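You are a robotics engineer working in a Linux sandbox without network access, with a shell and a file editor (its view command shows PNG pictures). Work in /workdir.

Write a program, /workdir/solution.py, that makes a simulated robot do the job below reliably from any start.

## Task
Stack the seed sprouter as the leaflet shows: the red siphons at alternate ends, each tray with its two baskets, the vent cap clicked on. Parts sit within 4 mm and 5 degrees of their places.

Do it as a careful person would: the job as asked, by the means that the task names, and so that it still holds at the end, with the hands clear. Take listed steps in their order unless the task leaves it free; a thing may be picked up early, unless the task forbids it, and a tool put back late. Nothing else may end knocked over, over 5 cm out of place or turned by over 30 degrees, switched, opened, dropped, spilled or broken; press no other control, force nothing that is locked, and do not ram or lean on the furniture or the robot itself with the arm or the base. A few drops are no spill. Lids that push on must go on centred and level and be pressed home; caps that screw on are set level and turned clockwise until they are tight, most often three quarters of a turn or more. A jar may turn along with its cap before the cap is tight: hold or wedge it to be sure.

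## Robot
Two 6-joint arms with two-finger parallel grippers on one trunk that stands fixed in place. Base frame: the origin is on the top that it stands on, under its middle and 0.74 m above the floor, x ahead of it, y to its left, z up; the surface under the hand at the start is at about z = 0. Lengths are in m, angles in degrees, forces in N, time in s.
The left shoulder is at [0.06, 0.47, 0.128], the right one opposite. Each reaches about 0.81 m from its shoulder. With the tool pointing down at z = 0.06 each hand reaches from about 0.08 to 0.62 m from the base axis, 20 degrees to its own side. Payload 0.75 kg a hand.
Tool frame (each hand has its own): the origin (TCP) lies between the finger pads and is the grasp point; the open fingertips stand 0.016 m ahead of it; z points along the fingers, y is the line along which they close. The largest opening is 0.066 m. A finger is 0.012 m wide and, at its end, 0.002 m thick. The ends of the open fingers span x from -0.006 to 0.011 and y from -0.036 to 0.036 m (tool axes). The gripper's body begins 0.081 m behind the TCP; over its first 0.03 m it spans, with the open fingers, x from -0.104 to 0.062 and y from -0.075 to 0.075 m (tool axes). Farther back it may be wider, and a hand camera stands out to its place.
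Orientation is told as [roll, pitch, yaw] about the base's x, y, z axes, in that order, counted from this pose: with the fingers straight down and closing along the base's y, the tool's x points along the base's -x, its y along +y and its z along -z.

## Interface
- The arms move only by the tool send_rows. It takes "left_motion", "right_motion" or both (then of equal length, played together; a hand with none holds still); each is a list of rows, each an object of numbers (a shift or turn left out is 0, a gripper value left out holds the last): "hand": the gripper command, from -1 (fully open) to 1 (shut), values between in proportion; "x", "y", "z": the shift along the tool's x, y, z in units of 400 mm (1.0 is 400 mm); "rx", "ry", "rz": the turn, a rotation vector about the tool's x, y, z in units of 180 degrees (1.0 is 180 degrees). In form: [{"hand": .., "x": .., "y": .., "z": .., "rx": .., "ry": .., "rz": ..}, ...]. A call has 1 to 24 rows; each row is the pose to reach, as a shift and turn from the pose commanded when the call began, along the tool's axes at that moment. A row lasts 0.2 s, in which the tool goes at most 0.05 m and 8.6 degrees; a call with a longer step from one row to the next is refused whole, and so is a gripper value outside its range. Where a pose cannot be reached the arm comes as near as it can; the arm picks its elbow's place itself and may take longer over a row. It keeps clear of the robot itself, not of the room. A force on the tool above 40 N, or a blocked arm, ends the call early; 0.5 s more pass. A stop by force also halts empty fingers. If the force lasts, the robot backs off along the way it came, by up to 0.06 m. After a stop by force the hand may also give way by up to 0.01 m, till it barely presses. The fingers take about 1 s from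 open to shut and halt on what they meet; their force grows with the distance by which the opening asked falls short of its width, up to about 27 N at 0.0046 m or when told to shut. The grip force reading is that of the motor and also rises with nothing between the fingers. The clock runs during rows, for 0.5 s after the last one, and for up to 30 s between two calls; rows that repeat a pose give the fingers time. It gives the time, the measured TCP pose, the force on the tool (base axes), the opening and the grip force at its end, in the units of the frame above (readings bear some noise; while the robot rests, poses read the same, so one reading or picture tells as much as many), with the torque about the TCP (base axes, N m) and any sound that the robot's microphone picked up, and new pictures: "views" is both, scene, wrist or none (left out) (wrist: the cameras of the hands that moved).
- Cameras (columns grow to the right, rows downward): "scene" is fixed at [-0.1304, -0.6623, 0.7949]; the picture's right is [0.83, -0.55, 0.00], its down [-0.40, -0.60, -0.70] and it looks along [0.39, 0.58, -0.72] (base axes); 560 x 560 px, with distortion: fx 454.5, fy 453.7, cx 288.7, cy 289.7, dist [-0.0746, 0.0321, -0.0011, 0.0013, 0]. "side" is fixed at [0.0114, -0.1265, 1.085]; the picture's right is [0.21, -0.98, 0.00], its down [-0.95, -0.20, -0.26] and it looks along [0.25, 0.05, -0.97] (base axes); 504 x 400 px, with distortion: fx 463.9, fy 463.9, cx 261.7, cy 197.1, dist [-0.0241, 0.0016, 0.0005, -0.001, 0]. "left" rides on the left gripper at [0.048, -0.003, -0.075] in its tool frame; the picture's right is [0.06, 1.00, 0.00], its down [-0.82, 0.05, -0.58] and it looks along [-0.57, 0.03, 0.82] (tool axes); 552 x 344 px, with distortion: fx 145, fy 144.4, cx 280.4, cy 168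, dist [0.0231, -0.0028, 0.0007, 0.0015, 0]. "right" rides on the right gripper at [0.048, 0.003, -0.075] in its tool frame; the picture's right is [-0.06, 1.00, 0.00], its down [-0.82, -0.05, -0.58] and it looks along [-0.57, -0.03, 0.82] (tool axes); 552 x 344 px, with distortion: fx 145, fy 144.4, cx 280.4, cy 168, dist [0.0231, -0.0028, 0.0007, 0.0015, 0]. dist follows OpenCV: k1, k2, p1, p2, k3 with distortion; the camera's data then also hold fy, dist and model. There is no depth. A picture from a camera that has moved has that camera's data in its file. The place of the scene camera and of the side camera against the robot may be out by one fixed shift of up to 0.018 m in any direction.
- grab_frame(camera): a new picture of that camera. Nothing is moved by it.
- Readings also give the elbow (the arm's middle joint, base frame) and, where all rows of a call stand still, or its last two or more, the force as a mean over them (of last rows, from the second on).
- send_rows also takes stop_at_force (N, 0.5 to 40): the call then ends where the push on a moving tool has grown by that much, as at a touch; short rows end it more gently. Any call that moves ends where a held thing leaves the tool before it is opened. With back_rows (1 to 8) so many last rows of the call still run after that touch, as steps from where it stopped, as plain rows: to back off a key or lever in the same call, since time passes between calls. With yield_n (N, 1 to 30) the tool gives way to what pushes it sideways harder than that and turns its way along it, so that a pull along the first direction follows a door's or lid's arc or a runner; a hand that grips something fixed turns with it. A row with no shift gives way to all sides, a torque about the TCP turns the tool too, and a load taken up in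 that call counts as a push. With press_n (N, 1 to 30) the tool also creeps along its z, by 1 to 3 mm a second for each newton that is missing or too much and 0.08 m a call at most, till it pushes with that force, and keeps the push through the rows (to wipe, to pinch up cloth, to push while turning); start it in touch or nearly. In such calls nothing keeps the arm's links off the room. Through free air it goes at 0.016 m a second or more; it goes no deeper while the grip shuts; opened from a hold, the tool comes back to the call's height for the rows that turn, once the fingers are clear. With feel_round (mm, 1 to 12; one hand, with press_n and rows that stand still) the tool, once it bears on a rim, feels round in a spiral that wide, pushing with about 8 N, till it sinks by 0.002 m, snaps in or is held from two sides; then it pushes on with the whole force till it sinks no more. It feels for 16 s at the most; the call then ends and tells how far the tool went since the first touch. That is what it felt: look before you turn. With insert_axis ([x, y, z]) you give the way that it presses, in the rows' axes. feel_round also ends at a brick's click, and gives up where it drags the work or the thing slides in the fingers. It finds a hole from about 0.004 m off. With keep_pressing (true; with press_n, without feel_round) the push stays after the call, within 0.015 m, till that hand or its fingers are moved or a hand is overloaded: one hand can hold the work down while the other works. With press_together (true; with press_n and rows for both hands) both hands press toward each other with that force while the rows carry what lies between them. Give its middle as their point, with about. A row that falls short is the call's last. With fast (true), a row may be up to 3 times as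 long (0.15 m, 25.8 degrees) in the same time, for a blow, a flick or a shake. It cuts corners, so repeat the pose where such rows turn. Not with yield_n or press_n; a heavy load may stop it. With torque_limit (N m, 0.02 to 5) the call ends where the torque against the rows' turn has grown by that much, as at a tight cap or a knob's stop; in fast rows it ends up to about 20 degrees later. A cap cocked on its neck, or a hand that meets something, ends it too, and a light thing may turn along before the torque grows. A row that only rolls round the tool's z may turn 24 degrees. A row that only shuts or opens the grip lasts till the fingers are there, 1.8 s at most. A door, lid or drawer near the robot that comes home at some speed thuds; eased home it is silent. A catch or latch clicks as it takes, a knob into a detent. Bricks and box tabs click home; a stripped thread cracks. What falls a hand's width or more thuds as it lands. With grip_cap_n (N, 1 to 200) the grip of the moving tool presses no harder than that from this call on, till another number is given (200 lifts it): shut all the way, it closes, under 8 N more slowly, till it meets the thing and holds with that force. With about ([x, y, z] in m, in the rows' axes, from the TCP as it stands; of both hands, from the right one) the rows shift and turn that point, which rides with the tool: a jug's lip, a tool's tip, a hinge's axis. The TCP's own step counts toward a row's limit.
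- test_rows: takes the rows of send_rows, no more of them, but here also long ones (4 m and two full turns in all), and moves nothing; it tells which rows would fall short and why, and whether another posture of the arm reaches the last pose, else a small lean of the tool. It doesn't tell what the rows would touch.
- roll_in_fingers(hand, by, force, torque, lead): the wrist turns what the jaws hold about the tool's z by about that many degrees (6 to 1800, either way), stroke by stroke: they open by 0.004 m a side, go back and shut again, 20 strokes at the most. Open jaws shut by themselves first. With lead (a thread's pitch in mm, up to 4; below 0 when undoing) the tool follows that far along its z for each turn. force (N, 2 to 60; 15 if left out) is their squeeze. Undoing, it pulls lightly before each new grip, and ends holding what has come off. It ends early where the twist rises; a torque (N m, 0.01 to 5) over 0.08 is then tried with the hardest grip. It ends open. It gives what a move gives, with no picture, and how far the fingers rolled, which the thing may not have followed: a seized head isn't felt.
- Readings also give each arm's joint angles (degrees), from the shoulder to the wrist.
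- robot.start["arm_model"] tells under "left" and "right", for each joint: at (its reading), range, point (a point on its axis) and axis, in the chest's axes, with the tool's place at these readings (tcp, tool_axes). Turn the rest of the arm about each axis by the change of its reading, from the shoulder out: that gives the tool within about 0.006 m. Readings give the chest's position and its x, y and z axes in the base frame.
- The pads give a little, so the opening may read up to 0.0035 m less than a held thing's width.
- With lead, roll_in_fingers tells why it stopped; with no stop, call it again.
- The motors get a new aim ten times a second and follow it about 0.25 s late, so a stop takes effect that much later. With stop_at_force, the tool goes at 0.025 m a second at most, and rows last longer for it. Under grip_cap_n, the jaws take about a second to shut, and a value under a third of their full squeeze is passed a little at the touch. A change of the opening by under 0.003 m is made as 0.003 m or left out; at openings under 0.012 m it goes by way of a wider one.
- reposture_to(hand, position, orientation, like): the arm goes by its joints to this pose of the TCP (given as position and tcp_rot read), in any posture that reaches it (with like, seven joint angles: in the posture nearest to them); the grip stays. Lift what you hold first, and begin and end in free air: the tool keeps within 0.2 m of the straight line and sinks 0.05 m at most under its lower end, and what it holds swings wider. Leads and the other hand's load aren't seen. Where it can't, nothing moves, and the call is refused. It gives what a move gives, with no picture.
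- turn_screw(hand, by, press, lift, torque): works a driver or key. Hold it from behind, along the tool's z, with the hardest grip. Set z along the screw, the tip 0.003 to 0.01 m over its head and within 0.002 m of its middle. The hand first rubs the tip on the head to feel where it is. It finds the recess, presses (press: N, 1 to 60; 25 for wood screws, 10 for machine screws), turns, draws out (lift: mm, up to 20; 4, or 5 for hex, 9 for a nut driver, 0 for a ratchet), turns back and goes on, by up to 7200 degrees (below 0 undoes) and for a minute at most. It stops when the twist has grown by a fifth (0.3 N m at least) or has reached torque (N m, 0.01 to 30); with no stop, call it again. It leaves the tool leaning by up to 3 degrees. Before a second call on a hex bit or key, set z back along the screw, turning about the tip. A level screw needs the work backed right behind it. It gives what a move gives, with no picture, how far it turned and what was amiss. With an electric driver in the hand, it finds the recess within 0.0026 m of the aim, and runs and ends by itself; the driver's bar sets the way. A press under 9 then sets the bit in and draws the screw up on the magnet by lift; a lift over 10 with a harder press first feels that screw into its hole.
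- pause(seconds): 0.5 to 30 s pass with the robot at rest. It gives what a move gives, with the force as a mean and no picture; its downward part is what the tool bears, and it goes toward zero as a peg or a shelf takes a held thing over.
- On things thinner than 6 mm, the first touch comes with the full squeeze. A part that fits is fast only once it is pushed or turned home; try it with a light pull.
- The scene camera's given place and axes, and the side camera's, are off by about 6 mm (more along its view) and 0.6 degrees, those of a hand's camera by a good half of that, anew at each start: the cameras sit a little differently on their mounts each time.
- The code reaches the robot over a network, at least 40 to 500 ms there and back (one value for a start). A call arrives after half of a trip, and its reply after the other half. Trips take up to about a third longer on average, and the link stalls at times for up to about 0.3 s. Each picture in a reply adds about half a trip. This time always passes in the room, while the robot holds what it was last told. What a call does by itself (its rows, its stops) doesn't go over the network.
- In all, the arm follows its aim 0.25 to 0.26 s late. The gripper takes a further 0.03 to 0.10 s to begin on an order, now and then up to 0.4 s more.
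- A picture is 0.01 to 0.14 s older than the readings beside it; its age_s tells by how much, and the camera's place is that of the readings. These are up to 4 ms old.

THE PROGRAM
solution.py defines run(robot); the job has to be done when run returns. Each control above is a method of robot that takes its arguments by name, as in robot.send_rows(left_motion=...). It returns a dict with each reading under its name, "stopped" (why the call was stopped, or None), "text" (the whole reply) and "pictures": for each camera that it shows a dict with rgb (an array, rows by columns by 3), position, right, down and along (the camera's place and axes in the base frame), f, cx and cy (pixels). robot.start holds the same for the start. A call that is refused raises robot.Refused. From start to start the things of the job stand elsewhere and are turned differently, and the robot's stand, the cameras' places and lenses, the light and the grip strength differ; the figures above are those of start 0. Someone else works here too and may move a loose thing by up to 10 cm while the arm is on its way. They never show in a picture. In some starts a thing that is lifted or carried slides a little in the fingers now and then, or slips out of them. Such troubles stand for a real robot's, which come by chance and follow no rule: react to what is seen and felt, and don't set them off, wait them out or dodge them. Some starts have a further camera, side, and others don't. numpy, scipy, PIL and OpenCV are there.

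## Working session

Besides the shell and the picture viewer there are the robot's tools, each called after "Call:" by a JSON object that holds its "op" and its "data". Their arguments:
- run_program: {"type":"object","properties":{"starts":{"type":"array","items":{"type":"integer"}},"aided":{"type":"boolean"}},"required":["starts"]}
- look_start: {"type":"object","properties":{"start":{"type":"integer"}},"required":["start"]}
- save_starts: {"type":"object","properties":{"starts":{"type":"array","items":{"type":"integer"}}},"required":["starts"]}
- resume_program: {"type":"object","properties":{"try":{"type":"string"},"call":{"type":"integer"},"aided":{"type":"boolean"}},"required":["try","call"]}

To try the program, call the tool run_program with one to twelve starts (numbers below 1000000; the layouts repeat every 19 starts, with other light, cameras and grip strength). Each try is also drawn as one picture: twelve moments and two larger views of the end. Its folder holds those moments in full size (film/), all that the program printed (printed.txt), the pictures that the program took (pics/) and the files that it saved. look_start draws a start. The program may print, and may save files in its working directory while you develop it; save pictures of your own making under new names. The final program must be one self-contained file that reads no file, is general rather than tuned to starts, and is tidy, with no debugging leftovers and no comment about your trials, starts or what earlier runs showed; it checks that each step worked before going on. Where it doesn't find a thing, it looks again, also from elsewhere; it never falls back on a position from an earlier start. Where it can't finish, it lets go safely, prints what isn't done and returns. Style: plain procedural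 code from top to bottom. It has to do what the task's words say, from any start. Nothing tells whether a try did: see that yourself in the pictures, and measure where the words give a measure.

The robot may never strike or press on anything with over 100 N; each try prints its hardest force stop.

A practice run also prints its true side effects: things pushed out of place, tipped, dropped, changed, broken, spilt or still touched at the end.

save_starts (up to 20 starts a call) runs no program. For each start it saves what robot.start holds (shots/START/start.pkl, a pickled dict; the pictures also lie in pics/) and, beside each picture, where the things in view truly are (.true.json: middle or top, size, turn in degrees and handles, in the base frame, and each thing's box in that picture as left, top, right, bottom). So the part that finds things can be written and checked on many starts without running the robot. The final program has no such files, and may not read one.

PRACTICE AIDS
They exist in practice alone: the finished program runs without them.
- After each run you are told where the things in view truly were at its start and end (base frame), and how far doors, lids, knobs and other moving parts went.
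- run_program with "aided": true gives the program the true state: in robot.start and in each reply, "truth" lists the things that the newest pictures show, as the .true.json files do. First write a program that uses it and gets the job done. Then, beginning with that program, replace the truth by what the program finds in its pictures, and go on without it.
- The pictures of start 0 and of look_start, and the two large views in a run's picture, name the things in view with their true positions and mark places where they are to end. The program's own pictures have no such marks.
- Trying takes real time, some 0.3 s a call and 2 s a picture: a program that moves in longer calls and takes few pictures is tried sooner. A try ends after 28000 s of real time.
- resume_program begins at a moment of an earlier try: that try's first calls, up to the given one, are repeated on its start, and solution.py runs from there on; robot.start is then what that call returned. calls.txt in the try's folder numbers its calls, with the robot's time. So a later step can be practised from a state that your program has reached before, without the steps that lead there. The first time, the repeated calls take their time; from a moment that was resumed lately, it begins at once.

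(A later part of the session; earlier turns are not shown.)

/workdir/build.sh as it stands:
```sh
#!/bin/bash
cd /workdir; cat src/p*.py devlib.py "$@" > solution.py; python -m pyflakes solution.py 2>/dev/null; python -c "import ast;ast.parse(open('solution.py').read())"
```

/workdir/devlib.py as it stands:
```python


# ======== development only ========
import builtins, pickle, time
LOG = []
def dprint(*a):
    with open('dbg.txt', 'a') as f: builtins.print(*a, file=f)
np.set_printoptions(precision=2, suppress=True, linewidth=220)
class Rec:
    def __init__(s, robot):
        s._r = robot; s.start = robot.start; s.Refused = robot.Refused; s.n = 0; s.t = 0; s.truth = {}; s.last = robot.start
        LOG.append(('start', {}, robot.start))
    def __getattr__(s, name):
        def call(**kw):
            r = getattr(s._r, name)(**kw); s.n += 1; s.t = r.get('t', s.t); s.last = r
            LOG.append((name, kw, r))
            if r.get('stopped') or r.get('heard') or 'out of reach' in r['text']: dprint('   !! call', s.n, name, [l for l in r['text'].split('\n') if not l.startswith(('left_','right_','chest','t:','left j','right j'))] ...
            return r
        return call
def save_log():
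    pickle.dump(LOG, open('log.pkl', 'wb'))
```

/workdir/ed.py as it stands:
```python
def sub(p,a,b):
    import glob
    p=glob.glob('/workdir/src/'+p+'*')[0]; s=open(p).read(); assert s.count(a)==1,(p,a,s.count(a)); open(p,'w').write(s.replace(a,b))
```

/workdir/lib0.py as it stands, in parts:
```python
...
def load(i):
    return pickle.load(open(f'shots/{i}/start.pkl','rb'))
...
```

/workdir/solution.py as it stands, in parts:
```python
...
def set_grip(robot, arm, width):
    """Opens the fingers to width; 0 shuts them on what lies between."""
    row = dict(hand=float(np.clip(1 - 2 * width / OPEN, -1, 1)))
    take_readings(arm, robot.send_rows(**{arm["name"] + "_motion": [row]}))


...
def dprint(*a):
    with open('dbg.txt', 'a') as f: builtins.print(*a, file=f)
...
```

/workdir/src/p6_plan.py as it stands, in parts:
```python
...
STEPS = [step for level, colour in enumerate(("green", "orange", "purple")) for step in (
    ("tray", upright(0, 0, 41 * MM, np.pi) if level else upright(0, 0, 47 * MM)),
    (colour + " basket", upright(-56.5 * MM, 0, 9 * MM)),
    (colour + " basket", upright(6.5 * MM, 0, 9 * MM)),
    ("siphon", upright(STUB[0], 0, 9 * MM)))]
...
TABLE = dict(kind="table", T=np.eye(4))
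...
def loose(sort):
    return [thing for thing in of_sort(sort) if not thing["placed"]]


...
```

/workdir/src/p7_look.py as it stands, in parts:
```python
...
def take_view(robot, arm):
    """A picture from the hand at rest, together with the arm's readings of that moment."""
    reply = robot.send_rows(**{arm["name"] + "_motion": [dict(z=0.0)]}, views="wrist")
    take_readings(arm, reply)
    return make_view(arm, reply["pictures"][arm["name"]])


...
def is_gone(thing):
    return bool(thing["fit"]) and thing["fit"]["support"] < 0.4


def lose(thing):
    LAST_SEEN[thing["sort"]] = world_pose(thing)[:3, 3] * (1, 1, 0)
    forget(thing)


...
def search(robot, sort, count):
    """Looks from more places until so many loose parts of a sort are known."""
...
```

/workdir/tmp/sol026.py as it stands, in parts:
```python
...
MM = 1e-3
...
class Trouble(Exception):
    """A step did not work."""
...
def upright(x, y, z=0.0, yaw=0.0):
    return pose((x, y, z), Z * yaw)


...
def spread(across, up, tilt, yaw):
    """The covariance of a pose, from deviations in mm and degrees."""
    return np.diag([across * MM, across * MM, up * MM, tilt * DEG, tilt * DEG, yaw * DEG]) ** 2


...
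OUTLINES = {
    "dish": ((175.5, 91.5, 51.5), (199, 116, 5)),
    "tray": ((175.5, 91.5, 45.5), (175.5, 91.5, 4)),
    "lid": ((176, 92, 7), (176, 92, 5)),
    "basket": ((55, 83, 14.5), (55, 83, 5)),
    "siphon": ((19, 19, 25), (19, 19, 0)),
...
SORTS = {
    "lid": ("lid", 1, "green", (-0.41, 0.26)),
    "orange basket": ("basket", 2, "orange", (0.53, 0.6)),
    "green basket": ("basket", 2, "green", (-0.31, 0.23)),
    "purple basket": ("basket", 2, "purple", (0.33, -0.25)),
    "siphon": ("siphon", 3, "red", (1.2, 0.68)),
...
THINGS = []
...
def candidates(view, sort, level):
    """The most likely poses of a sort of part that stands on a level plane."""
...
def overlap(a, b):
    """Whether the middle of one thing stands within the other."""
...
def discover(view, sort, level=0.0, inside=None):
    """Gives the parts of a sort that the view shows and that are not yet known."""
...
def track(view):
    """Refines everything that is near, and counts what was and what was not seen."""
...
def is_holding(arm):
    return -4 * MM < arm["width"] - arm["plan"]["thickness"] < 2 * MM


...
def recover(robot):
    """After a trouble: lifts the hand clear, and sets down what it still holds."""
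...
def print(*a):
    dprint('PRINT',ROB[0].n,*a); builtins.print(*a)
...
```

```bash
cd /workdir && grep -l "force on the tool passed" runs/01[0-9]_*/dbg.txt runs/02*/dbg.txt; grep -l "left the tool" runs/*/dbg.txt; grep -l -E "does not reach|no free way|no way to|did not close|other way round" runs/01[5-9]*/dbg.txt runs/02*/dbg.txt; sed -n '/PICK orange basket/,/PICK siphon/p' runs/025_start80/dbg.txt | cut -c1-210 | head -110
```

```text
runs/013_start2/dbg.txt
runs/014_start17/dbg.txt
runs/014_start5/dbg.txt
runs/017_start12/dbg.txt
runs/020_start66/dbg.txt
runs/015_start1/dbg.txt
runs/016_start10/dbg.txt
runs/018_start52/dbg.txt
runs/019_start57/dbg.txt
runs/020_start70/dbg.txt
PICK orange basket [0.387, 0.043, 0.0] left 0 -16 cost 9.3 call 195 t 383.3
   look 201 thing 0.60/0.70 base -   TRUE [0.378, 0.041] yaw 174.0 tilt 0 z [0.0, 0.03]
   look 203 thing 0.60/0.71 base -   TRUE [0.378, 0.041] yaw 174.0 tilt 0 z [0.0, 0.03]
   settle 1 [ -2.5   1.2  -1.6 |  0.3   0.7   0.1] -> [ -0.4  -0.7  -2.4 | -0.2   0.1   0.2]
   grip 20.8
   look 207 thing 0.92/0.61 base -   TRUE [0.378, 0.041] yaw 174.0 tilt 0 z [0.0, 0.03]
   look 209 thing 0.86/0.60 base -  d[  0.5  -0.0   0.4 |  0.0   0.2   0.0] TRUE [0.376, 0.046] yaw 174.0 tilt 1 z [0.055, 0.086]
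  PLACE on tray call 209
   detour 21
   look 212 thing 0.71/0.61 base 1.00/0.17 rel[ -0.7  -0.3  59.7 |  0.1   0.9  -0.4] d[ -0.6   0.4  -0.3 |  0.0   0.9   0.1] TRUE [0.27, -0.064] yaw -86.0 tilt 0 z [0.156, 0.187]
  LOWER nudge [0. 0. 0.]
   look 214 thing 1.00/0.61 base 1.00/0.18 rel[ -0.5  -1.3  36.4 | -0.2   3.7   0.3] SLID[ -1.1  -0.6  -4.0 | -0.2   3.7   0.2] TRUE [0.27, -0.063] yaw -85.0 tilt 1 z [0.132, 0.163]
   settle 2 [ -1.4   0.1   6.1 |  3.1   0.2  -0.3] -> [ -0.1  -0.0   0.1 | -0.1   0.2  -0.2]
   dip 217 rel[ -1.3  -2.0  30.7 | -0.2  -0.5   0.2] lag 0.7 F [-3.0, 5.4, -0.1]
   step 218 rel[ -0.4  -1.0  20.2 |  0.0  -0.6  -0.2] lag -1.8 F [8.5, -21.2, 3.9]
   step 219 rel[  0.6  -0.6  12.9 |  0.0  -0.4   0.1] lag -1.1 F [8.4, -20.1, 3.9]
   step 220 rel[  1.5  -0.1   6.4 |  0.1  -0.2   0.1] lag 0.3 F [5.2, -14.3, 0.8]
   step 221 rel[  1.0  -0.5   2.0 | -0.1   0.2   0.1] lag 4.0 F [5.7, -13.2, 8.5]
   look 222 thing 0.75/0.61 base 1.00/0.22 rel[  1.0  -0.5   1.4 | -0.2   1.0   0.2] d[  0.0  -0.2  -0.6 | -0.1   0.7   0.1] TRUE [0.269, -0.063] yaw -85.0 tilt 2 z [0.097, 0.129]
   look 225 thing 1.00/0.72 base 1.00/0.36 rel[  1.1   1.3  -1.7 | -0.5   0.5   0.2]  TRUE [0.269, -0.063] yaw -85.0 tilt 0 z [0.097, 0.127]
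  DONE orange basket True
PICK orange basket [0.415, -0.061, 0.0] right 90 0 cost 0.7 call 225 t 441.9
   look 231 thing 1.00/0.73 base -   TRUE [0.407, -0.063] yaw -176.0 tilt 0 z [0.0, 0.03]
   look 233 thing 1.00/0.68 base -   TRUE [0.407, -0.063] yaw -176.0 tilt 0 z [0.0, 0.03]
   settle 1 [  0.2  -1.6  -2.1 | -0.3  -0.4   0.2] -> [ -1.2  -2.3  -2.1 | -0.6  -0.1   0.2]
   grip 6.8
   look 237 thing 0.95/0.55 base -   TRUE [0.41, -0.063] yaw -176.0 tilt 0 z [0.0, 0.03]
   look 239 thing 0.96/0.55 base -  d[  0.3  -0.5  -0.0 | -1.3  -0.0   0.1] TRUE [0.409, -0.064] yaw -176.0 tilt 0 z [0.06, 0.091]
  PLACE on tray call 239
   look 243 thing 0.84/0.37 base 1.00/0.41 rel[  0.7  -1.9  58.3 |  0.6  -0.5  -0.3] SLID[  0.5  -1.7  -1.3 |  0.7  -0.6  -0.0] TRUE [0.266, 0.001] yaw 94.0 tilt 2 z [0.154, 0.187]
  LOWER nudge [0. 0. 0.]
   look 245 thing 0.91/0.39 base 1.00/0.37 rel[ -0.0   1.2  44.4 |  1.0  -0.3  -0.0] d[  0.4   0.3   0.6 |  0.9  -0.5   0.0] TRUE [0.269, 0.002] yaw 95.0 tilt 1 z [0.14, 0.173]
   settle 5 [ -1.1  -0.3  -1.6 |  0.9   0.7   0.0] -> [  0.4   0.5   2.4 |  0.2  -0.3   0.1]
   dip 251 rel[  0.5   0.0  36.3 | -0.0   0.1  -0.1] lag 6.3 F [-6.7, -13.6, 1.3]
   look 252 thing 0.86/0.39 base 0.99/0.38 rel[  0.9   0.4  36.9 |  0.6  -0.4  -0.2] d[  0.4   0.3   0.6 |  0.7  -0.4  -0.1] TRUE [0.268, 0.002] yaw 94.0 tilt 1 z [0.133, 0.164]
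   look 254 thing 0.85/0.38 base 1.00/0.38 rel[  0.8   0.8  46.2 |  1.2  -0.4   0.1] d[  0.3   0.2   0.3 |  0.4  -0.3  -0.1] TRUE [0.268, 0.002] yaw 95.0 tilt 1 z [0.141, 0.173]
  LOWER nudge [-0.11  1.4   0.  ]
   look 256 thing 0.94/0.38 base 0.99/0.38 rel[ -1.1   0.8  44.0 |  0.5   0.2   0.1] d[  0.1   0.2   0.2 |  0.5   0.1   0.0] TRUE [0.268, 0.004] yaw 95.0 tilt 1 z [0.139, 0.17]
   settle 1 [ -0.8   0.0  -1.2 |  0.5   0.2  -0.1] -> [  0.3   0.2   0.8 |  0.1   0.2  -0.1]
   dip 258 rel[ -1.2   0.2  34.8 |  0.0  -0.3   0.1] lag 4.8 F [-6.8, -14.5, -0.1]
   look 259 thing 0.91/0.39 base 0.99/0.37 rel[ -1.0   0.3  35.0 |  0.3  -0.3   0.1] d[  0.1   0.1   0.2 |  0.3  -0.1  -0.0] TRUE [0.268, 0.004] yaw 95.0 tilt 1 z [0.13, 0.161]
   look 261 thing 0.94/0.38 base 1.00/0.38 rel[  0.0  -0.6  47.7 |  0.0  -0.5   0.2] d[  0.0  -0.1   0.2 | -0.3  -0.2   0.1] TRUE [0.267, 0.003] yaw 95.0 tilt 1 z [0.142, 0.174]
  LOWER nudge [ 0.11 -1.4   0.  ]
   look 263 thing 0.88/0.38 base 1.00/0.37 rel[  1.1  -0.0  42.8 |  0.2  -0.0   0.1] d[  0.1   0.1   0.1 |  0.3  -0.0   0.0] TRUE [0.267, 0.001] yaw 95.0 tilt 2 z [0.137, 0.169]
   settle 1 [  0.0  -0.5   0.1 |  0.7  -0.2  -0.1] -> [  0.2   0.1   0.2 |  0.1   0.2  -0.1]
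   dip 265 rel[  1.9  -0.1  35.6 |  0.4   0.0   0.1] lag 5.6 F [1.4, 4.2, 8.2]
   look 266 thing 0.95/0.38 base 1.00/0.37 rel[  1.9   0.0  35.6 |  0.5   0.1   0.1] d[ -0.0   0.1   0.0 |  0.1   0.1  -0.0] TRUE [0.268, 0.001] yaw 95.0 tilt 1 z [0.13, 0.162]
   look 268 thing 0.94/0.37 base 1.00/0.38 rel[  3.4  -0.6  44.8 |  0.3  -0.3   0.3] d[  0.0   0.0   0.1 |  0.0  -0.1   0.1] TRUE [0.267, -0.001] yaw 95.0 tilt 1 z [0.139, 0.171]
  LOWER nudge [-1.2  -0.09  0.  ]
   look 270 thing 0.94/0.38 base 0.99/0.38 rel[  0.6   0.1  44.5 |  0.4   0.1  -0.0] d[  0.0   0.0   0.0 |  0.1  -0.0  -0.0] TRUE [0.267, 0.002] yaw 94.0 tilt 2 z [0.139, 0.171]
   settle 1 [ -1.3   0.3  -1.7 |  0.5   0.1   0.0] -> [ -0.2   0.5   0.1 |  0.1   0.1   0.0]
   dip 272 rel[ -0.2  -0.2  34.6 |  0.3  -0.1  -0.1] lag 4.7 F [-1.2, -3.9, 4.5]
   look 273 thing 0.91/0.39 base 1.00/0.38 rel[ -0.2   0.0  34.6 |  0.8  -0.2  -0.2] d[ -0.1   0.3  -0.1 |  0.5  -0.1  -0.0] TRUE [0.267, 0.003] yaw 94.0 tilt 2 z [0.129, 0.161]
   look 275 thing 0.94/0.37 base 0.99/0.39 rel[  0.4  -0.6  43.0 |  1.4  -0.3  -0.6] d[  0.0   0.3  -0.0 |  0.7  -0.1  -0.1] TRUE [0.266, 0.002] yaw 94.0 tilt 1 z [0.137, 0.169]
  LOWER nudge [1.2  0.09 0.  ]
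   look 277 thing 0.94/0.37 base 1.00/0.38 rel[ -0.3   0.4  44.1 |  0.3   0.1  -0.1] d[ -0.0  -0.0   0.0 |  0.1  -0.2  -0.0] TRUE [0.268, 0.003] yaw 94.0 tilt 2 z [0.138, 0.171]
   settle 7 [  0.8  -0.4  -1.3 |  0.6  -0.1   0.2] -> [ -0.9   1.1  -1.0 | -0.1   0.0  -0.0]
   dip 285 rel[  0.5   2.9  39.5 |  0.3   0.5  -0.1] lag 9.5 F [1.0, 2.4, 10.6]
   look 286 thing 0.94/0.38 base 0.99/0.37 rel[  0.5   3.0  39.4 |  0.5   0.4  -0.2] d[ -0.0   0.1  -0.1 |  0.2  -0.1  -0.1] TRUE [0.27, 0.002] yaw 94.0 tilt 2 z [0.134, 0.165]
   look 288 thing 0.98/0.37 base 1.00/0.36 rel[  0.3   2.8  47.1 |  1.5   0.6   0.2] d[  0.1   0.3  -0.0 |  0.8  -0.1   0.0] TRUE [0.27, 0.003] yaw 94.0 tilt 2 z [0.141, 0.174]
  LOWER nudge [-0.2   2.59  0.  ]
   look 290 thing 1.00/0.39 base 0.99/0.38 rel[ -2.2   0.7  45.4 |  0.3  -0.1   0.0] d[ -0.0  -0.0  -0.0 |  0.0  -0.1   0.0] TRUE [0.267, 0.005] yaw 94.0 tilt 2 z [0.139, 0.172]
   settle 1 [ -0.7   0.1  -2.5 |  0.8   0.0  -0.0] -> [  0.1   0.0  -0.0 |  0.1   0.1   0.0]
   dip 292 rel[ -3.5   1.0  35.6 |  0.3  -0.0  -0.2] lag 5.6 F [-0.5, 0.8, 9.5]
   look 293 thing 0.94/0.39 base 0.99/0.37 rel[ -3.4   1.0  35.7 |  0.5  -0.0  -0.3] d[  0.1   0.0   0.1 |  0.2  -0.0  -0.1] TRUE [0.268, 0.006] yaw 94.0 tilt 2 z [0.13, 0.162]
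   look 295 thing 0.95/0.38 base 1.00/0.38 rel[ -4.2   0.1  48.3 |  0.5   0.0  -0.1] d[ -0.0   0.0  -0.0 |  0.1  -0.1  -0.0] TRUE [0.267, 0.007] yaw 94.0 tilt 2 z [0.142, 0.175]
  LOWER nudge [ 0.2  -2.59  0.  ]
   look 297 thing 0.95/0.38 base 1.00/0.37 rel[  2.4   0.1  42.9 | -0.0   0.1  -0.1] d[  0.0  -0.0  -0.0 |  0.0  -0.0   0.1] TRUE [0.268, 0.0] yaw 94.0 tilt 2 z [0.136, 0.169]
   settle 4 [ -0.1  -0.4  -0.0 |  0.6  -0.3   0.1] -> [ -0.5   0.1  -0.4 |  0.1  -0.1   0.2]
   dip 302 rel[  2.1   0.5  36.6 | -0.1   0.2  -0.2] lag 6.6 F [-3.7, -5.3, 4.9]
   look 303 thing 0.94/0.39 base 0.99/0.37 rel[  2.1   0.6  36.7 | -0.1   0.2  -0.1] d[ -0.0   0.0   0.1 |  0.1   0.0   0.0] TRUE [0.268, 0.001] yaw 94.0 tilt 2 z [0.13, 0.163]
   look 305 thing 1.00/0.38 base 1.00/0.38 rel[  1.4   0.6  50.3 |  0.3   0.5   0.1] d[  0.0   0.0   0.0 |  0.2   0.0   0.1] TRUE [0.268, 0.001] yaw 94.0 tilt 3 z [0.144, 0.177]
PRINT 305 the orange basket does not go home; trying again
  PLACE on table call 307
   look 310 thing 0.86/0.53 base - rel[ -1.0   1.4  60.8 | -0.3   0.2  -0.2] d[ -0.6   0.3  -0.1 | -0.4   0.5   0.1] TRUE [0.125, -0.211] yaw 94.0 tilt 2 z [0.059, 0.092]
  LOWER nudge [0. 0. 0.]
   look 312 thing 0.82/0.53 base - rel[ -0.0  -1.0   6.1 | -0.2   0.3  -0.1] d[ -0.2   0.2   0.1 | -0.1   0.2  -0.0] TRUE [0.122, -0.212] yaw 95.0 tilt 2 z [0.003, 0.037]
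   settle 9 [  1.8   3.1  -0.3 |  1.2  -0.6   0.1] -> [ -0.9  -2.9  -2.0 | -0.4  -0.0   0.3]
   dip 322 rel[ -4.3   1.0   0.9 | -0.2   0.5  -0.0] lag 4.9 F [-2.9, -5.2, 12.5]
   look 323 thing 1.00/0.56 base - rel[ -4.0   2.5   1.0 | -0.5   0.5  -0.2] SLID[  0.2   1.4   0.1 | -0.3   0.1  -0.2] TRUE [0.124, -0.208] yaw 95.0 tilt 1 z [0.0, 0.03]
  DONE orange basket False
PICK orange basket [0.132, -0.206, 0.0] right 90 8 cost 4.2 call 325 t 605.4
   look 329 thing 0.99/0.83 base -   TRUE [0.124, -0.208] yaw 95.0 tilt 0 z [0.0, 0.03]
   look 331 thing 0.97/0.72 base -   TRUE [0.124, -0.208] yaw 95.0 tilt 0 z [0.0, 0.03]
   settle 1 [ -1.0  -1.0  -1.4 | -0.2  -0.1   0.4] -> [  0.3  -0.3  -1.1 | -0.0  -0.5   0.4]
   settle 2 [ -0.7  -0.9   0.2 |  0.1   0.0  -0.0] -> [ -0.1  -0.4   0.4 |  0.3  -0.2  -0.1]
   grip 6.8
   look 337 thing 0.98/0.57 base -   TRUE [0.124, -0.207] yaw 95.0 tilt 0 z [0.0, 0.03]
   look 339 thing 0.95/0.56 base -  d[ -0.0  -0.2  -0.2 | -0.7  -0.1   0.1] TRUE [0.123, -0.207] yaw 95.0 tilt 0 z [0.061, 0.091]
  PLACE on tray call 339
   look 341 thing 1.00/0.38 base 0.99/0.43 rel[  1.4   0.1  60.4 | -0.1   0.1  -0.0] d[  0.2   0.1  -0.3 |  0.1   0.2  -0.1] TRUE [0.265, -0.001] yaw 94.0 tilt 1 z [0.156, 0.187]
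  LOWER nudge [0. 0. 0.]
   look 343 thing 1.00/0.37 base 1.00/0.38 rel[  0.2  -0.4  41.0 | -0.2   0.2  -0.0] d[  0.1   0.1  -0.2 |  0.0   0.2  -0.1] TRUE [0.265, 0.0] yaw 95.0 tilt 1 z [0.136, 0.168]
   settle 8 [  0.4   0.1   1.8 |  0.5  -0.5   0.0] -> [ -0.1  -0.5   0.0 | -0.2   0.0  -0.1]
   dip 352 rel[ -0.0   1.1  30.2 | -0.1  -0.3   0.1] lag 0.2 F [-1.8, -2.4, 2.2]
   step 353 rel[  0.2  -0.2  21.0 | -0.3   0.0  -0.3] lag -1.0 F [5.9, 16.8, 3.0]
   step 354 rel[  0.0   0.4  16.1 | -0.1   0.0   0.0] lag 2.1 F [2.7, 8.0, 3.6]
   step 355 rel[  1.2  -0.7   2.7 | -0.3   0.0  -0.1] lag -3.3 F [5.1, 10.7, 1.7]
   step 356 rel[  0.4   0.1   1.0 | -0.2   0.3  -0.0] lag 3.0 F [2.3, 7.9, 14.3]
   step 357 rel[  0.1   0.3   1.1 |  0.2   0.2   0.0] lag 4.1 F [-1.8, -5.7, 5.7]
   look 358 thing 1.00/0.57 base 0.98/0.35 rel[ -0.0   0.3   0.8 |  0.4   0.3  -0.0] d[ -0.1   0.0  -0.4 |  0.2   0.0  -0.1] TRUE [0.265, 0.0] yaw 95.0 tilt 0 z [0.097, 0.127]
   look 361 thing 1.00/0.81 base 0.99/0.42 rel[ -0.3   0.9  -0.7 | -1.2   0.9   0.3]  TRUE [0.265, 0.0] yaw 95.0 tilt 0 z [0.097, 0.127]
  DONE orange basket True
PICK siphon [0.169, 0.085, 0.0] left 0 -8 cost 3.8 call 361 t 663.7
```

```bash
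cd /workdir && echo force; grep -l "force on the tool passed" runs/01[0-9]_*/dbg.txt runs/02*/dbg.txt; echo left; for f in $(grep -l "left the tool" runs/*/dbg.txt); do echo $f; grep -B6 -A10 "left the tool" $f | cut -c1-200; done; grep -E -B3 "does not reach|no free way|no way to|did not close|other way round" runs/018*/dbg.txt runs/019*/dbg.txt runs/02*/dbg.txt | cut -c1-220
```

```text
force
runs/013_start2/dbg.txt
runs/014_start17/dbg.txt
runs/014_start5/dbg.txt
left
runs/017_start12/dbg.txt
PICK lid [0.314, -0.282, 0.0] right 120 -16 cost 1.1 call 385 t 746.1
   look 388 thing 0.94/0.79 base -   TRUE [0.313, -0.282] yaw -73.0 tilt 0 z [0.0, 0.027]
   look 390 thing 0.91/0.77 base -   TRUE [0.313, -0.282] yaw -73.0 tilt 0 z [0.0, 0.027]
   settle 2 [ -1.1  -1.3  -0.4 | -0.2   0.0  -0.1] -> [ -0.7   0.0  -0.9 |  0.1  -0.0  -0.0]
   grip 20.8
   look 395 thing 0.94/0.70 base -   TRUE [0.313, -0.282] yaw -73.0 tilt 0 z [0.0, 0.027]
   !! call 396 send_rows ['stopped in row 6 (right hand): the held thing left the tool; the commanded pose is now the measured one']
PRINT 396 the right arm was stopped on its way; trying again
   look 401 thing 0.94/0.70 base -   TRUE [0.317, -0.285] yaw -79.0 tilt 0 z [0.0, 0.027]
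   FOUND lid [[0.32, -0.291, 0.0]]
PICK lid [0.318, -0.284, -0.0] right 120 -16 cost 1.1 call 401 t 773.2
   look 404 thing 0.95/0.80 base -   TRUE [0.317, -0.285] yaw -79.0 tilt 0 z [0.0, 0.027]
   look 406 thing 0.98/0.76 base -   TRUE [0.317, -0.285] yaw -79.0 tilt 0 z [0.0, 0.027]
   settle 2 [ -1.0   0.4  -0.5 |  0.1   0.0   0.0] -> [ -0.4  -0.3  -0.9 |  0.1  -0.1   0.2]
   grip 20.8
   look 411 thing 0.93/0.70 base -   TRUE [0.317, -0.285] yaw -79.0 tilt 0 z [0.0, 0.027]
   look 413 thing 0.97/0.70 base -  d[ -0.1  -0.2  -0.1 | -0.2  -0.0  -0.0] TRUE [0.318, -0.284] yaw -79.0 tilt 0 z [0.061, 0.089]
runs/020_start66/dbg.txt
PICK tray [0.173, 0.214, -0.0] left -90 0 cost 0.2 call 44 t 92.4
   look 49 thing 1.00/0.75 base -   TRUE [0.176, 0.215] yaw -91.0 tilt 0 z [0.0, 0.046]
   look 51 thing 0.96/0.67 base -   TRUE [0.176, 0.215] yaw -91.0 tilt 0 z [0.0, 0.046]
   settle 1 [ -0.7   0.3  -0.1 | -0.3   0.3   0.5] -> [ -0.5   0.4  -0.1 | -0.2   0.2   0.2]
   grip 5.5
   look 55 thing 0.90/0.67 base -   TRUE [0.176, 0.214] yaw -91.0 tilt 0 z [0.0, 0.046]
   !! call 56 send_rows ['stopped in row 5 (left hand): the held thing left the tool; the commanded pose is now the measured one']
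PRINT 56 the left arm was stopped on its way; trying again
PICK tray [0.337, 0.227, 0.0] left -90 0 cost 0.2 call 58 t 146.8
   look 62 thing 1.00/0.74 base -   TRUE [0.34, 0.224] yaw -88.0 tilt 0 z [0.0, 0.046]
   look 64 thing 1.00/0.63 base -   TRUE [0.34, 0.224] yaw -88.0 tilt 0 z [0.0, 0.046]
   grip 5.5
   look 67 thing 0.98/0.59 base -   TRUE [0.34, 0.224] yaw -88.0 tilt 0 z [0.0, 0.046]
   look 69 thing 0.98/0.56 base -  d[  0.1   0.0   0.2 |  0.1  -0.1  -0.0] TRUE [0.341, 0.225] yaw -88.0 tilt 0 z [0.058, 0.105]
  PLACE on dish call 69
   look 71 thing 0.94/0.35 base 0.95/0.43 rel[ -1.5 -28.8  59.2 | -0.1  -0.1   0.2] d[ -0.1   0.1   0.0 |  0.0  -0.1   0.0] TRUE [0.303, -0.023] yaw -93.0 tilt 0 z [0.107, 0.153]
  LOWER nudge [0. 0. 0.]
runs/018_start52/dbg.txt-   look 314 thing 0.55/0.71 base -   TRUE [0.135, 0.122] yaw -17.0 tilt 0 z [0.0, 0.046]
runs/018_start52/dbg.txt-   settle 2 [ -0.7  -0.9  -3.6 | -0.3  -0.2   0.3] -> [ -0.4  -0.1  -3.9 | -0.2  -0.4   0.3]
runs/018_start52/dbg.txt-   grip 0.0
runs/018_start52/dbg.txt:PRINT 318 the fingers did not close on the tray; trying again
runs/018_start52/dbg.txt-PICK tray [0.14, 0.121, -0.0] left -90 -24 cost 5.1 call 321 t 583.0
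runs/018_start52/dbg.txt-   look 326 thing 1.00/0.65 base -   TRUE [0.133, 0.122] yaw -17.0 tilt 0 z [0.0, 0.046]
runs/018_start52/dbg.txt:PRINT 326 the tray lies the other way round; trying again
--
runs/019_start57/dbg.txt-  DONE purple basket True
runs/019_start57/dbg.txt-PICK siphon [0.134, 0.075, 0.0] right 0 -8 cost 4.6 call 392 t 786.8
runs/019_start57/dbg.txt-   detour None
runs/019_start57/dbg.txt:PRINT 393 the right arm has no free way; trying again
--
runs/020_start70/dbg.txt-   look 179 thing 0.89/0.16 base 1.00/0.09 rel[ -0.3  -0.5  -0.3 | -0.2   0.5   0.0] d[ -0.1   0.1  -0.0 |  0.2  -0.3   0.0] TRUE [0.312, 0.023] yaw 92.0 tilt 0 z [0.088, 0.134]
runs/020_start70/dbg.txt-   look 182 thing 1.00/0.27 base 1.00/0.11 rel[ -0.4  -1.0  -0.3 |  0.1   0.1  -0.1]  TRUE [0.312, 0.024] yaw 92.0 tilt 0 z [0.088, 0.134]
runs/020_start70/dbg.txt-  DONE tray True
runs/020_start70/dbg.txt:PRINT 182 there is no way to the orange basket; trying again
```

```bash
cd /workdir && cat > y14.py <<'EOF'
import pickle,glob,sys,numpy as np,collections
np.set_printoptions(precision=2,suppress=True,linewidth=200)
S=collections.defaultdict(list); P=collections.defaultdict(list)
for run in sys.argv[1:]:
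  for d in sorted(glob.glob('runs/%s_start*'%run)):
    try: R=pickle.load(open(d+'/rec.pkl','rb'))
    except Exception: continue
    for i,r in enumerate(R):
        if not r['held'] and r['rel'] is not None and i and R[i-1]['held'] and r['btrue']:
            S[r['sort']].append((round(float(r['sup'] if r['sup'] is not None else -1),2),round(r['rel'][2]*1e3,1),round(float(np.hypot(*r['rel'][:2])*1e3),1),d[5:],r['n']))
        if not r['held'] and r['rel'] is None: P[r['sort']].append((round(float(r['sup'] if r['sup'] is not None else -1),2),d[5:],r['n']))
for k,v in S.items():
    print(k,len(v),'\n   low sup',[(x[0],)+x[3:] for x in sorted(v)[:4]],'\n   high z',[(float(x[1]),)+x[3:] for x in sorted(v,key=lambda x:-x[1])[:4]],'\n   lateral',[(x[2],)+x[3:] for x in sorted(v,key=lambda x:-x[2])[:4]])
for k,v in P.items(): print('pick',k,len(v),np.histogram([x[0] for x in v],[-2,-.5,.2,.4,.5,.6,.7,.8,1.1])[0])
EOF
python y14.py 018 019 020 024 025 026
```

```text
tray 119 
   low sup [(0.51, '018_start53', 69), (0.69, '018_start56', 299), (0.72, '018_start54', 176), (0.8, '018_start52', 368)] 
   high z [(1.6, '019_start61', 173), (1.2, '025_start77', 194), (0.9, '019_start59', 86), (0.8, '020_start58', 66)] 
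   lateral [(4.3, '019_start61', 173), (3.9, '018_start56', 363), (3.2, '019_start59', 86), (3.1, '018_start56', 299)]
green basket 78 
   low sup [(0.26, '019_start63', 193), (0.34, '025_start85', 100), (0.42, '018_start52', 127), (0.68, '025_start83', 92)] 
   high z [(2.2, '025_start83', 92), (2.1, '019_start62', 132), (2.0, '020_start66', 165), (1.5, '020_start58', 97)] 
   lateral [(2.7, '026_start80', 137), (2.5, '020_start70', 120), (2.3, '020_start65', 127), (2.0, '018_start56', 98)]
siphon 114 
   low sup [(0.91, '024_start74', 374), (0.92, '024_start74', 215), (0.92, '019_start61', 318), (0.95, '026_start76', 318)] 
   high z [(1.3, '025_start77', 450), (1.0, '020_start69', 321), (1.0, '025_start78', 384), (1.0, '026_start76', 318)] 
   lateral [(1.9, '018_start52', 295), (1.7, '020_start70', 408), (1.5, '019_start60', 169), (1.5, '024_start73', 490)]
orange basket 76 
   low sup [(0.71, '019_start58', 364), (0.77, '019_start60', 258), (0.8, '024_start75', 301), (0.82, '018_start53', 288)] 
   high z [(2.5, '020_start70', 245), (2.5, '025_start83', 269), (2.3, '025_start81', 253), (2.1, '025_start85', 214)] 
   lateral [(2.3, '019_start63', 356), (2.3, '020_start66', 287), (2.3, '025_start85', 214), (2.3, '026_start80', 228)]
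purple basket 76 
   low sup [(0.79, '026_start80', 388), (0.89, '024_start74', 470), (0.89, '018_start54', 337), (0.9, '020_start70', 365)] 
   high z [(2.4, '019_start63', 477), (2.0, '020_start58', 333), (1.9, '025_start77', 422), (1.7, '020_start66', 419)] 
   lateral [(2.0, '018_start56', 428), (2.0, '019_start63', 505), (2.0, '020_start66', 419), (2.0, '024_start74', 437)]
lid 40 
   low sup [(0.65, '020_start68', 384), (0.79, '019_start59', 460), (0.89, '025_start87', 434), (0.9, '019_start63', 556)] 
   high z [(4.6, '025_start80', 540), (3.5, '024_start75', 543), (1.7, '020_start65', 516), (1.4, '024_start74', 560)] 
   lateral [(3.7, '024_start75', 543), (2.9, '025_start83', 457), (2.7, '019_start63', 556), (2.7, '026_start84', 478)]
vent cap 38 
   low sup [(1.0, '020_start70', 472), (1.0, '018_start53', 557), (1.0, '026_start76', 516), (1.0, '025_start86', 495)] 
   high z [(1.7, '025_start79', 479), (1.3, '019_start58', 604), (1.1, '019_start60', 469), (1.1, '020_start64', 465)] 
   lateral [(1.7, '026_start80', 510), (1.6, '019_start61', 556), (1.6, '020_start66', 577), (1.6, '025_start87', 475)]
pick tray 389 [  0   5   6   7   6  16  13 336]
pick green basket 251 [  0   3   0   0   2   4  11 231]
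pick siphon 365 [  0   5   0   0   0   0   6 354]
pick orange basket 265 [  0   6   1   1   3  14   9 231]
pick purple basket 236 [  0   0   1   1   2  11  11 210]
pick lid 132 [  0   0   0   0   0   0   3 129]
pick vent cap 123 [  0   0   0   0   0   0   0 123]
```

```bash
cd /workdir && grep -A3 -B2 "look 193 " runs/019_start63/dbg.txt | cut -c1-200; grep -A3 -B2 "look 100 " runs/025_start85/dbg.txt | cut -c1-200; grep -A3 -B2 "look 127 " runs/018_start52/dbg.txt | cut -c1-200; python - <<'EOF'
import cv2, numpy as np
ims=[cv2.imread(f) for f in ('runs/019_start63/ov_193.jpg','runs/025_start85/ov_100.jpg','runs/018_start52/ov_127.jpg')]
cv2.imwrite('tmp/a.png',np.vstack([cv2.resize(i[100:500,250:850],None,fx=1.3,fy=1.3,interpolation=cv2.INTER_CUBIC) for i in ims]))
EOF
```

```text
   step 189 rel[ -0.7  -0.4   1.3 |  0.2   0.5   0.2] lag 4.4 F [-1.2, 2.9, 4.0]
   look 190 thing 0.35/0.41 base 0.70/0.23 rel[ -0.1   0.0   1.2 |  0.3   0.5  -0.0] d[  0.0   0.0   0.0 |  0.0   0.0   0.0] TRUE [0.362, -0.047] yaw 102.0 tilt 2 z [0.056, 0.088]
   look 193 thing 0.26/1.00 base 0.96/0.31 rel[  0.0  -0.1   1.2 |  0.3   0.5  -0.0]  TRUE [0.361, -0.047] yaw 102.0 tilt 0 z [0.056, 0.086]
   look 194 thing 0.28/1.00 base 0.78/0.33 rel[  0.2  -0.1   1.2 |  0.3   0.5  -0.1]  TRUE [0.361, -0.047] yaw 102.0 tilt 0 z [0.056, 0.086]
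  DONE green basket False
PICK green basket [0.362, -0.042, 0.057] right 90 0 cost 0.0 call 194 t 408.6
   step 96 rel[ -1.2  -0.2   0.6 | -0.1   0.5   0.1] lag 3.7 F [-1.0, 2.9, 5.8]
   look 97 thing 0.17/0.63 base 0.60/0.25 rel[ -1.4  -0.1   0.7 | -0.1   0.5   0.0] d[  0.0  -0.0   0.0 | -0.0   0.0   0.0] TRUE [0.334, 0.028] yaw 87.0 tilt 1 z [0.056, 0.087]
   look 100 thing 0.34/1.00 base 0.99/0.44 rel[ -1.5  -0.0   0.7 | -0.1   0.5   0.0]  TRUE [0.333, 0.028] yaw 86.0 tilt 0 z [0.056, 0.086]
   look 101 thing 0.58/1.00 base 1.00/0.44 rel[ -1.5  -0.0   0.7 | -0.0   0.5   0.1]  TRUE [0.333, 0.028] yaw 86.0 tilt 0 z [0.056, 0.086]
  DONE green basket True
PICK green basket [0.55, 0.283, 0.0] left 90 -16 cost 1.2 call 101 t 185.7
   step 123 rel[  1.2   1.0   1.5 |  0.2  -0.4   0.0] lag 3.5 F [2.7, -16.8, 7.0]
   look 124 thing 0.80/0.56 base 0.96/0.32 rel[  1.3   1.2   1.1 |  0.2  -0.3   0.1] d[  0.1   0.3  -0.6 | -0.0   0.1   0.1] TRUE [0.273, -0.09] yaw -93.0 tilt 1 z [0.056, 0.087]
   look 127 thing 0.42/1.00 base 0.98/0.36 rel[  1.3   1.2   1.1 |  0.2  -0.3   0.1]  TRUE [0.273, -0.09] yaw -93.0 tilt 0 z [0.056, 0.086]
   look 128 thing 0.67/1.00 base 0.98/0.36 rel[  1.6   4.2  -3.1 | -2.9  -1.3  -0.1]  TRUE [0.273, -0.09] yaw -93.0 tilt 0 z [0.056, 0.086]
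  DONE green basket False
PICK green basket [0.282, -0.093, 0.052] right 90 0 cost 0.0 call 128 t 212.2
```

View /workdir/tmp/a.png

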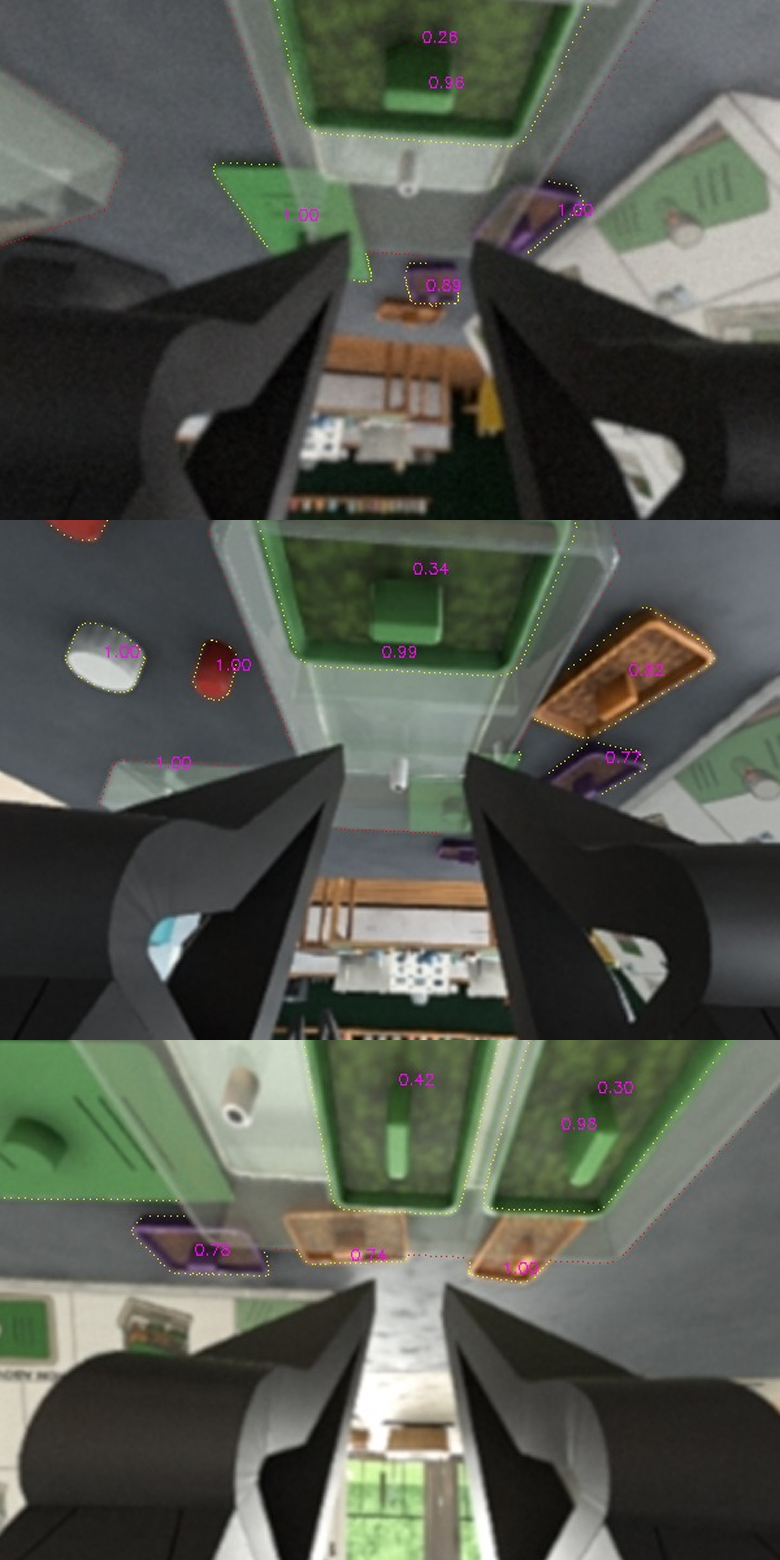

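```bash
cd /workdir && python - <<'EOF'
from ed import sub
# unused parameters
sub('p4','''def candidates(view, sort, level):
    """The most likely poses of a sort of part that stands on a level plane."""''','''def candidates(view, sort):
    """The most likely poses of a sort of part that stands on the mat."""''')
sub('p4','np.array(OUTLINES[kind]) * MM + Z * level','np.array(OUTLINES[kind]) * MM')
sub('p4','xs, ys, (level + rings[0, 2]) / 2)','xs, ys, rings[0, 2] / 2)')
sub('p4','best.append(upright(x, y, level, yaw))','best.append(upright(x, y, 0, yaw))')
sub('p4','def discover(view, sort, level=0.0, inside=None):','def discover(view, sort):')
sub('p4','candidates(view, sort, level):\n        thing','candidates(view, sort):\n        thing')
sub('p4','''        thing.update(doubt=spread(3, 0.05, 0.02, 3), inside=inside)
        if any(overlap(thing, other) for other in THINGS if other is not inside):''','''        thing["doubt"] = spread(3, 0.05, 0.02, 3)
        if any(overlap(thing, other) for other in THINGS):''')
# slip check in every look
sub('p8','''def is_holding(arm):
    return -4 * MM < arm["width"] - arm["plan"]["thickness"] < 2 * MM


''','')
sub('p7','''def look(robot, arm, touched=False):
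    view = take_view(robot, arm)
    if arm["held"]:
''','''def is_holding(arm):
    return -4 * MM < arm["width"] - arm["plan"]["thickness"] < 2 * MM


def look(robot, arm, touched=False):
    """Takes a picture and brings the filter up to date with it."""
    view = take_view(robot, arm)
    if arm["held"]:
        if not is_holding(arm):
            raise Trouble(f"the {arm['held']['sort']} has slipped")
''')
sub('p8','''    look(robot, arm)
    if not is_holding(arm):
        raise Trouble(f"the {thing['sort']} has slipped")
''','''    look(robot, arm)
''')
# a thing on the stack is looked for from other sides before it is given up
sub('p8','''    if is_gone(thing):
        lose(thing)
        if discover(view, thing["sort"]):
            track(view)
        raise''','''    if is_gone(thing):
        if thing["base"] is TABLE or len(thing["tried"]) > 1:
            lose(thing)
        if discover(view, thing["sort"]):
            track(view)
        raise''')
sub('p8','''def clear_the_way(robot):''','''def find_parts(robot, first):
    """Searches for those parts of the steps from first on whose places are not known."""
    needed = [sort for sort, _ in STEPS[first:]]
    for sort in SORTS:
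        if len(loose(sort)) < needed.count(sort):
            search(robot, sort, needed.count(sort))


def clear_the_way(robot):''')
sub('p8','''    recover(robot)
    search(robot, sort, 1)
''','''    recover(robot)
    find_parts(robot, step)
''')
sub('p8','''        for sort in SORTS:
            search(robot, sort, SORTS[sort][1] - (sort == "dish"))
''','''        find_parts(robot, 0)
''')
EOF
sed -n '/^def confirm(/,/^def rise/p' src/p8*.py
```

```text
def confirm(robot, arm, thing):
    """Looks whether a thing is still where it is thought to be."""
    before = thing["T"]
    loosen_node(thing, spread(1.5, 0, 0, 1.5))
    view = look(robot, arm)
    if is_gone(thing):
        if thing["base"] is TABLE or len(thing["tried"]) > 1:
            lose(thing)
        if discover(view, thing["sort"]):
            track(view)
        raise Trouble(f"the {thing['sort']} is not where it was")
    if before[:3, 0] @ thing["T"][:3, 0] < 0:
        raise Trouble(f"the {thing['sort']} lies the other way round")


def rise(robot, arm):
```

```bash
cd /workdir && python - <<'EOF'
from ed import sub
sub('p8','''            lose(thing)
        if discover(view, thing["sort"]):
            track(view)
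''','''            lose(thing)
            if discover(view, thing["sort"]):
                track(view)
''')
EOF
cat > dev6.py <<'EOF'

# experiment: the first thing of each kind is let fall at the top of its lift, to try the recovery
FORCED=set()
_rise=rise
def rise(robot, arm):
    _rise(robot, arm)
    th=arm['held']
    if th and th['base'] is TABLE and (th['kind'] not in FORCED):
        FORCED.add(th['kind']); dprint('  LET FALL',th['sort'],robot.n)
        set_grip(robot, arm, arm['plan']['thickness']+4*MM); set_grip(robot, arm, 0)
EOF
./build.sh dev1.py dev6.py; cp solution.py tmp/sol027.py
```

```text
(no output)
```

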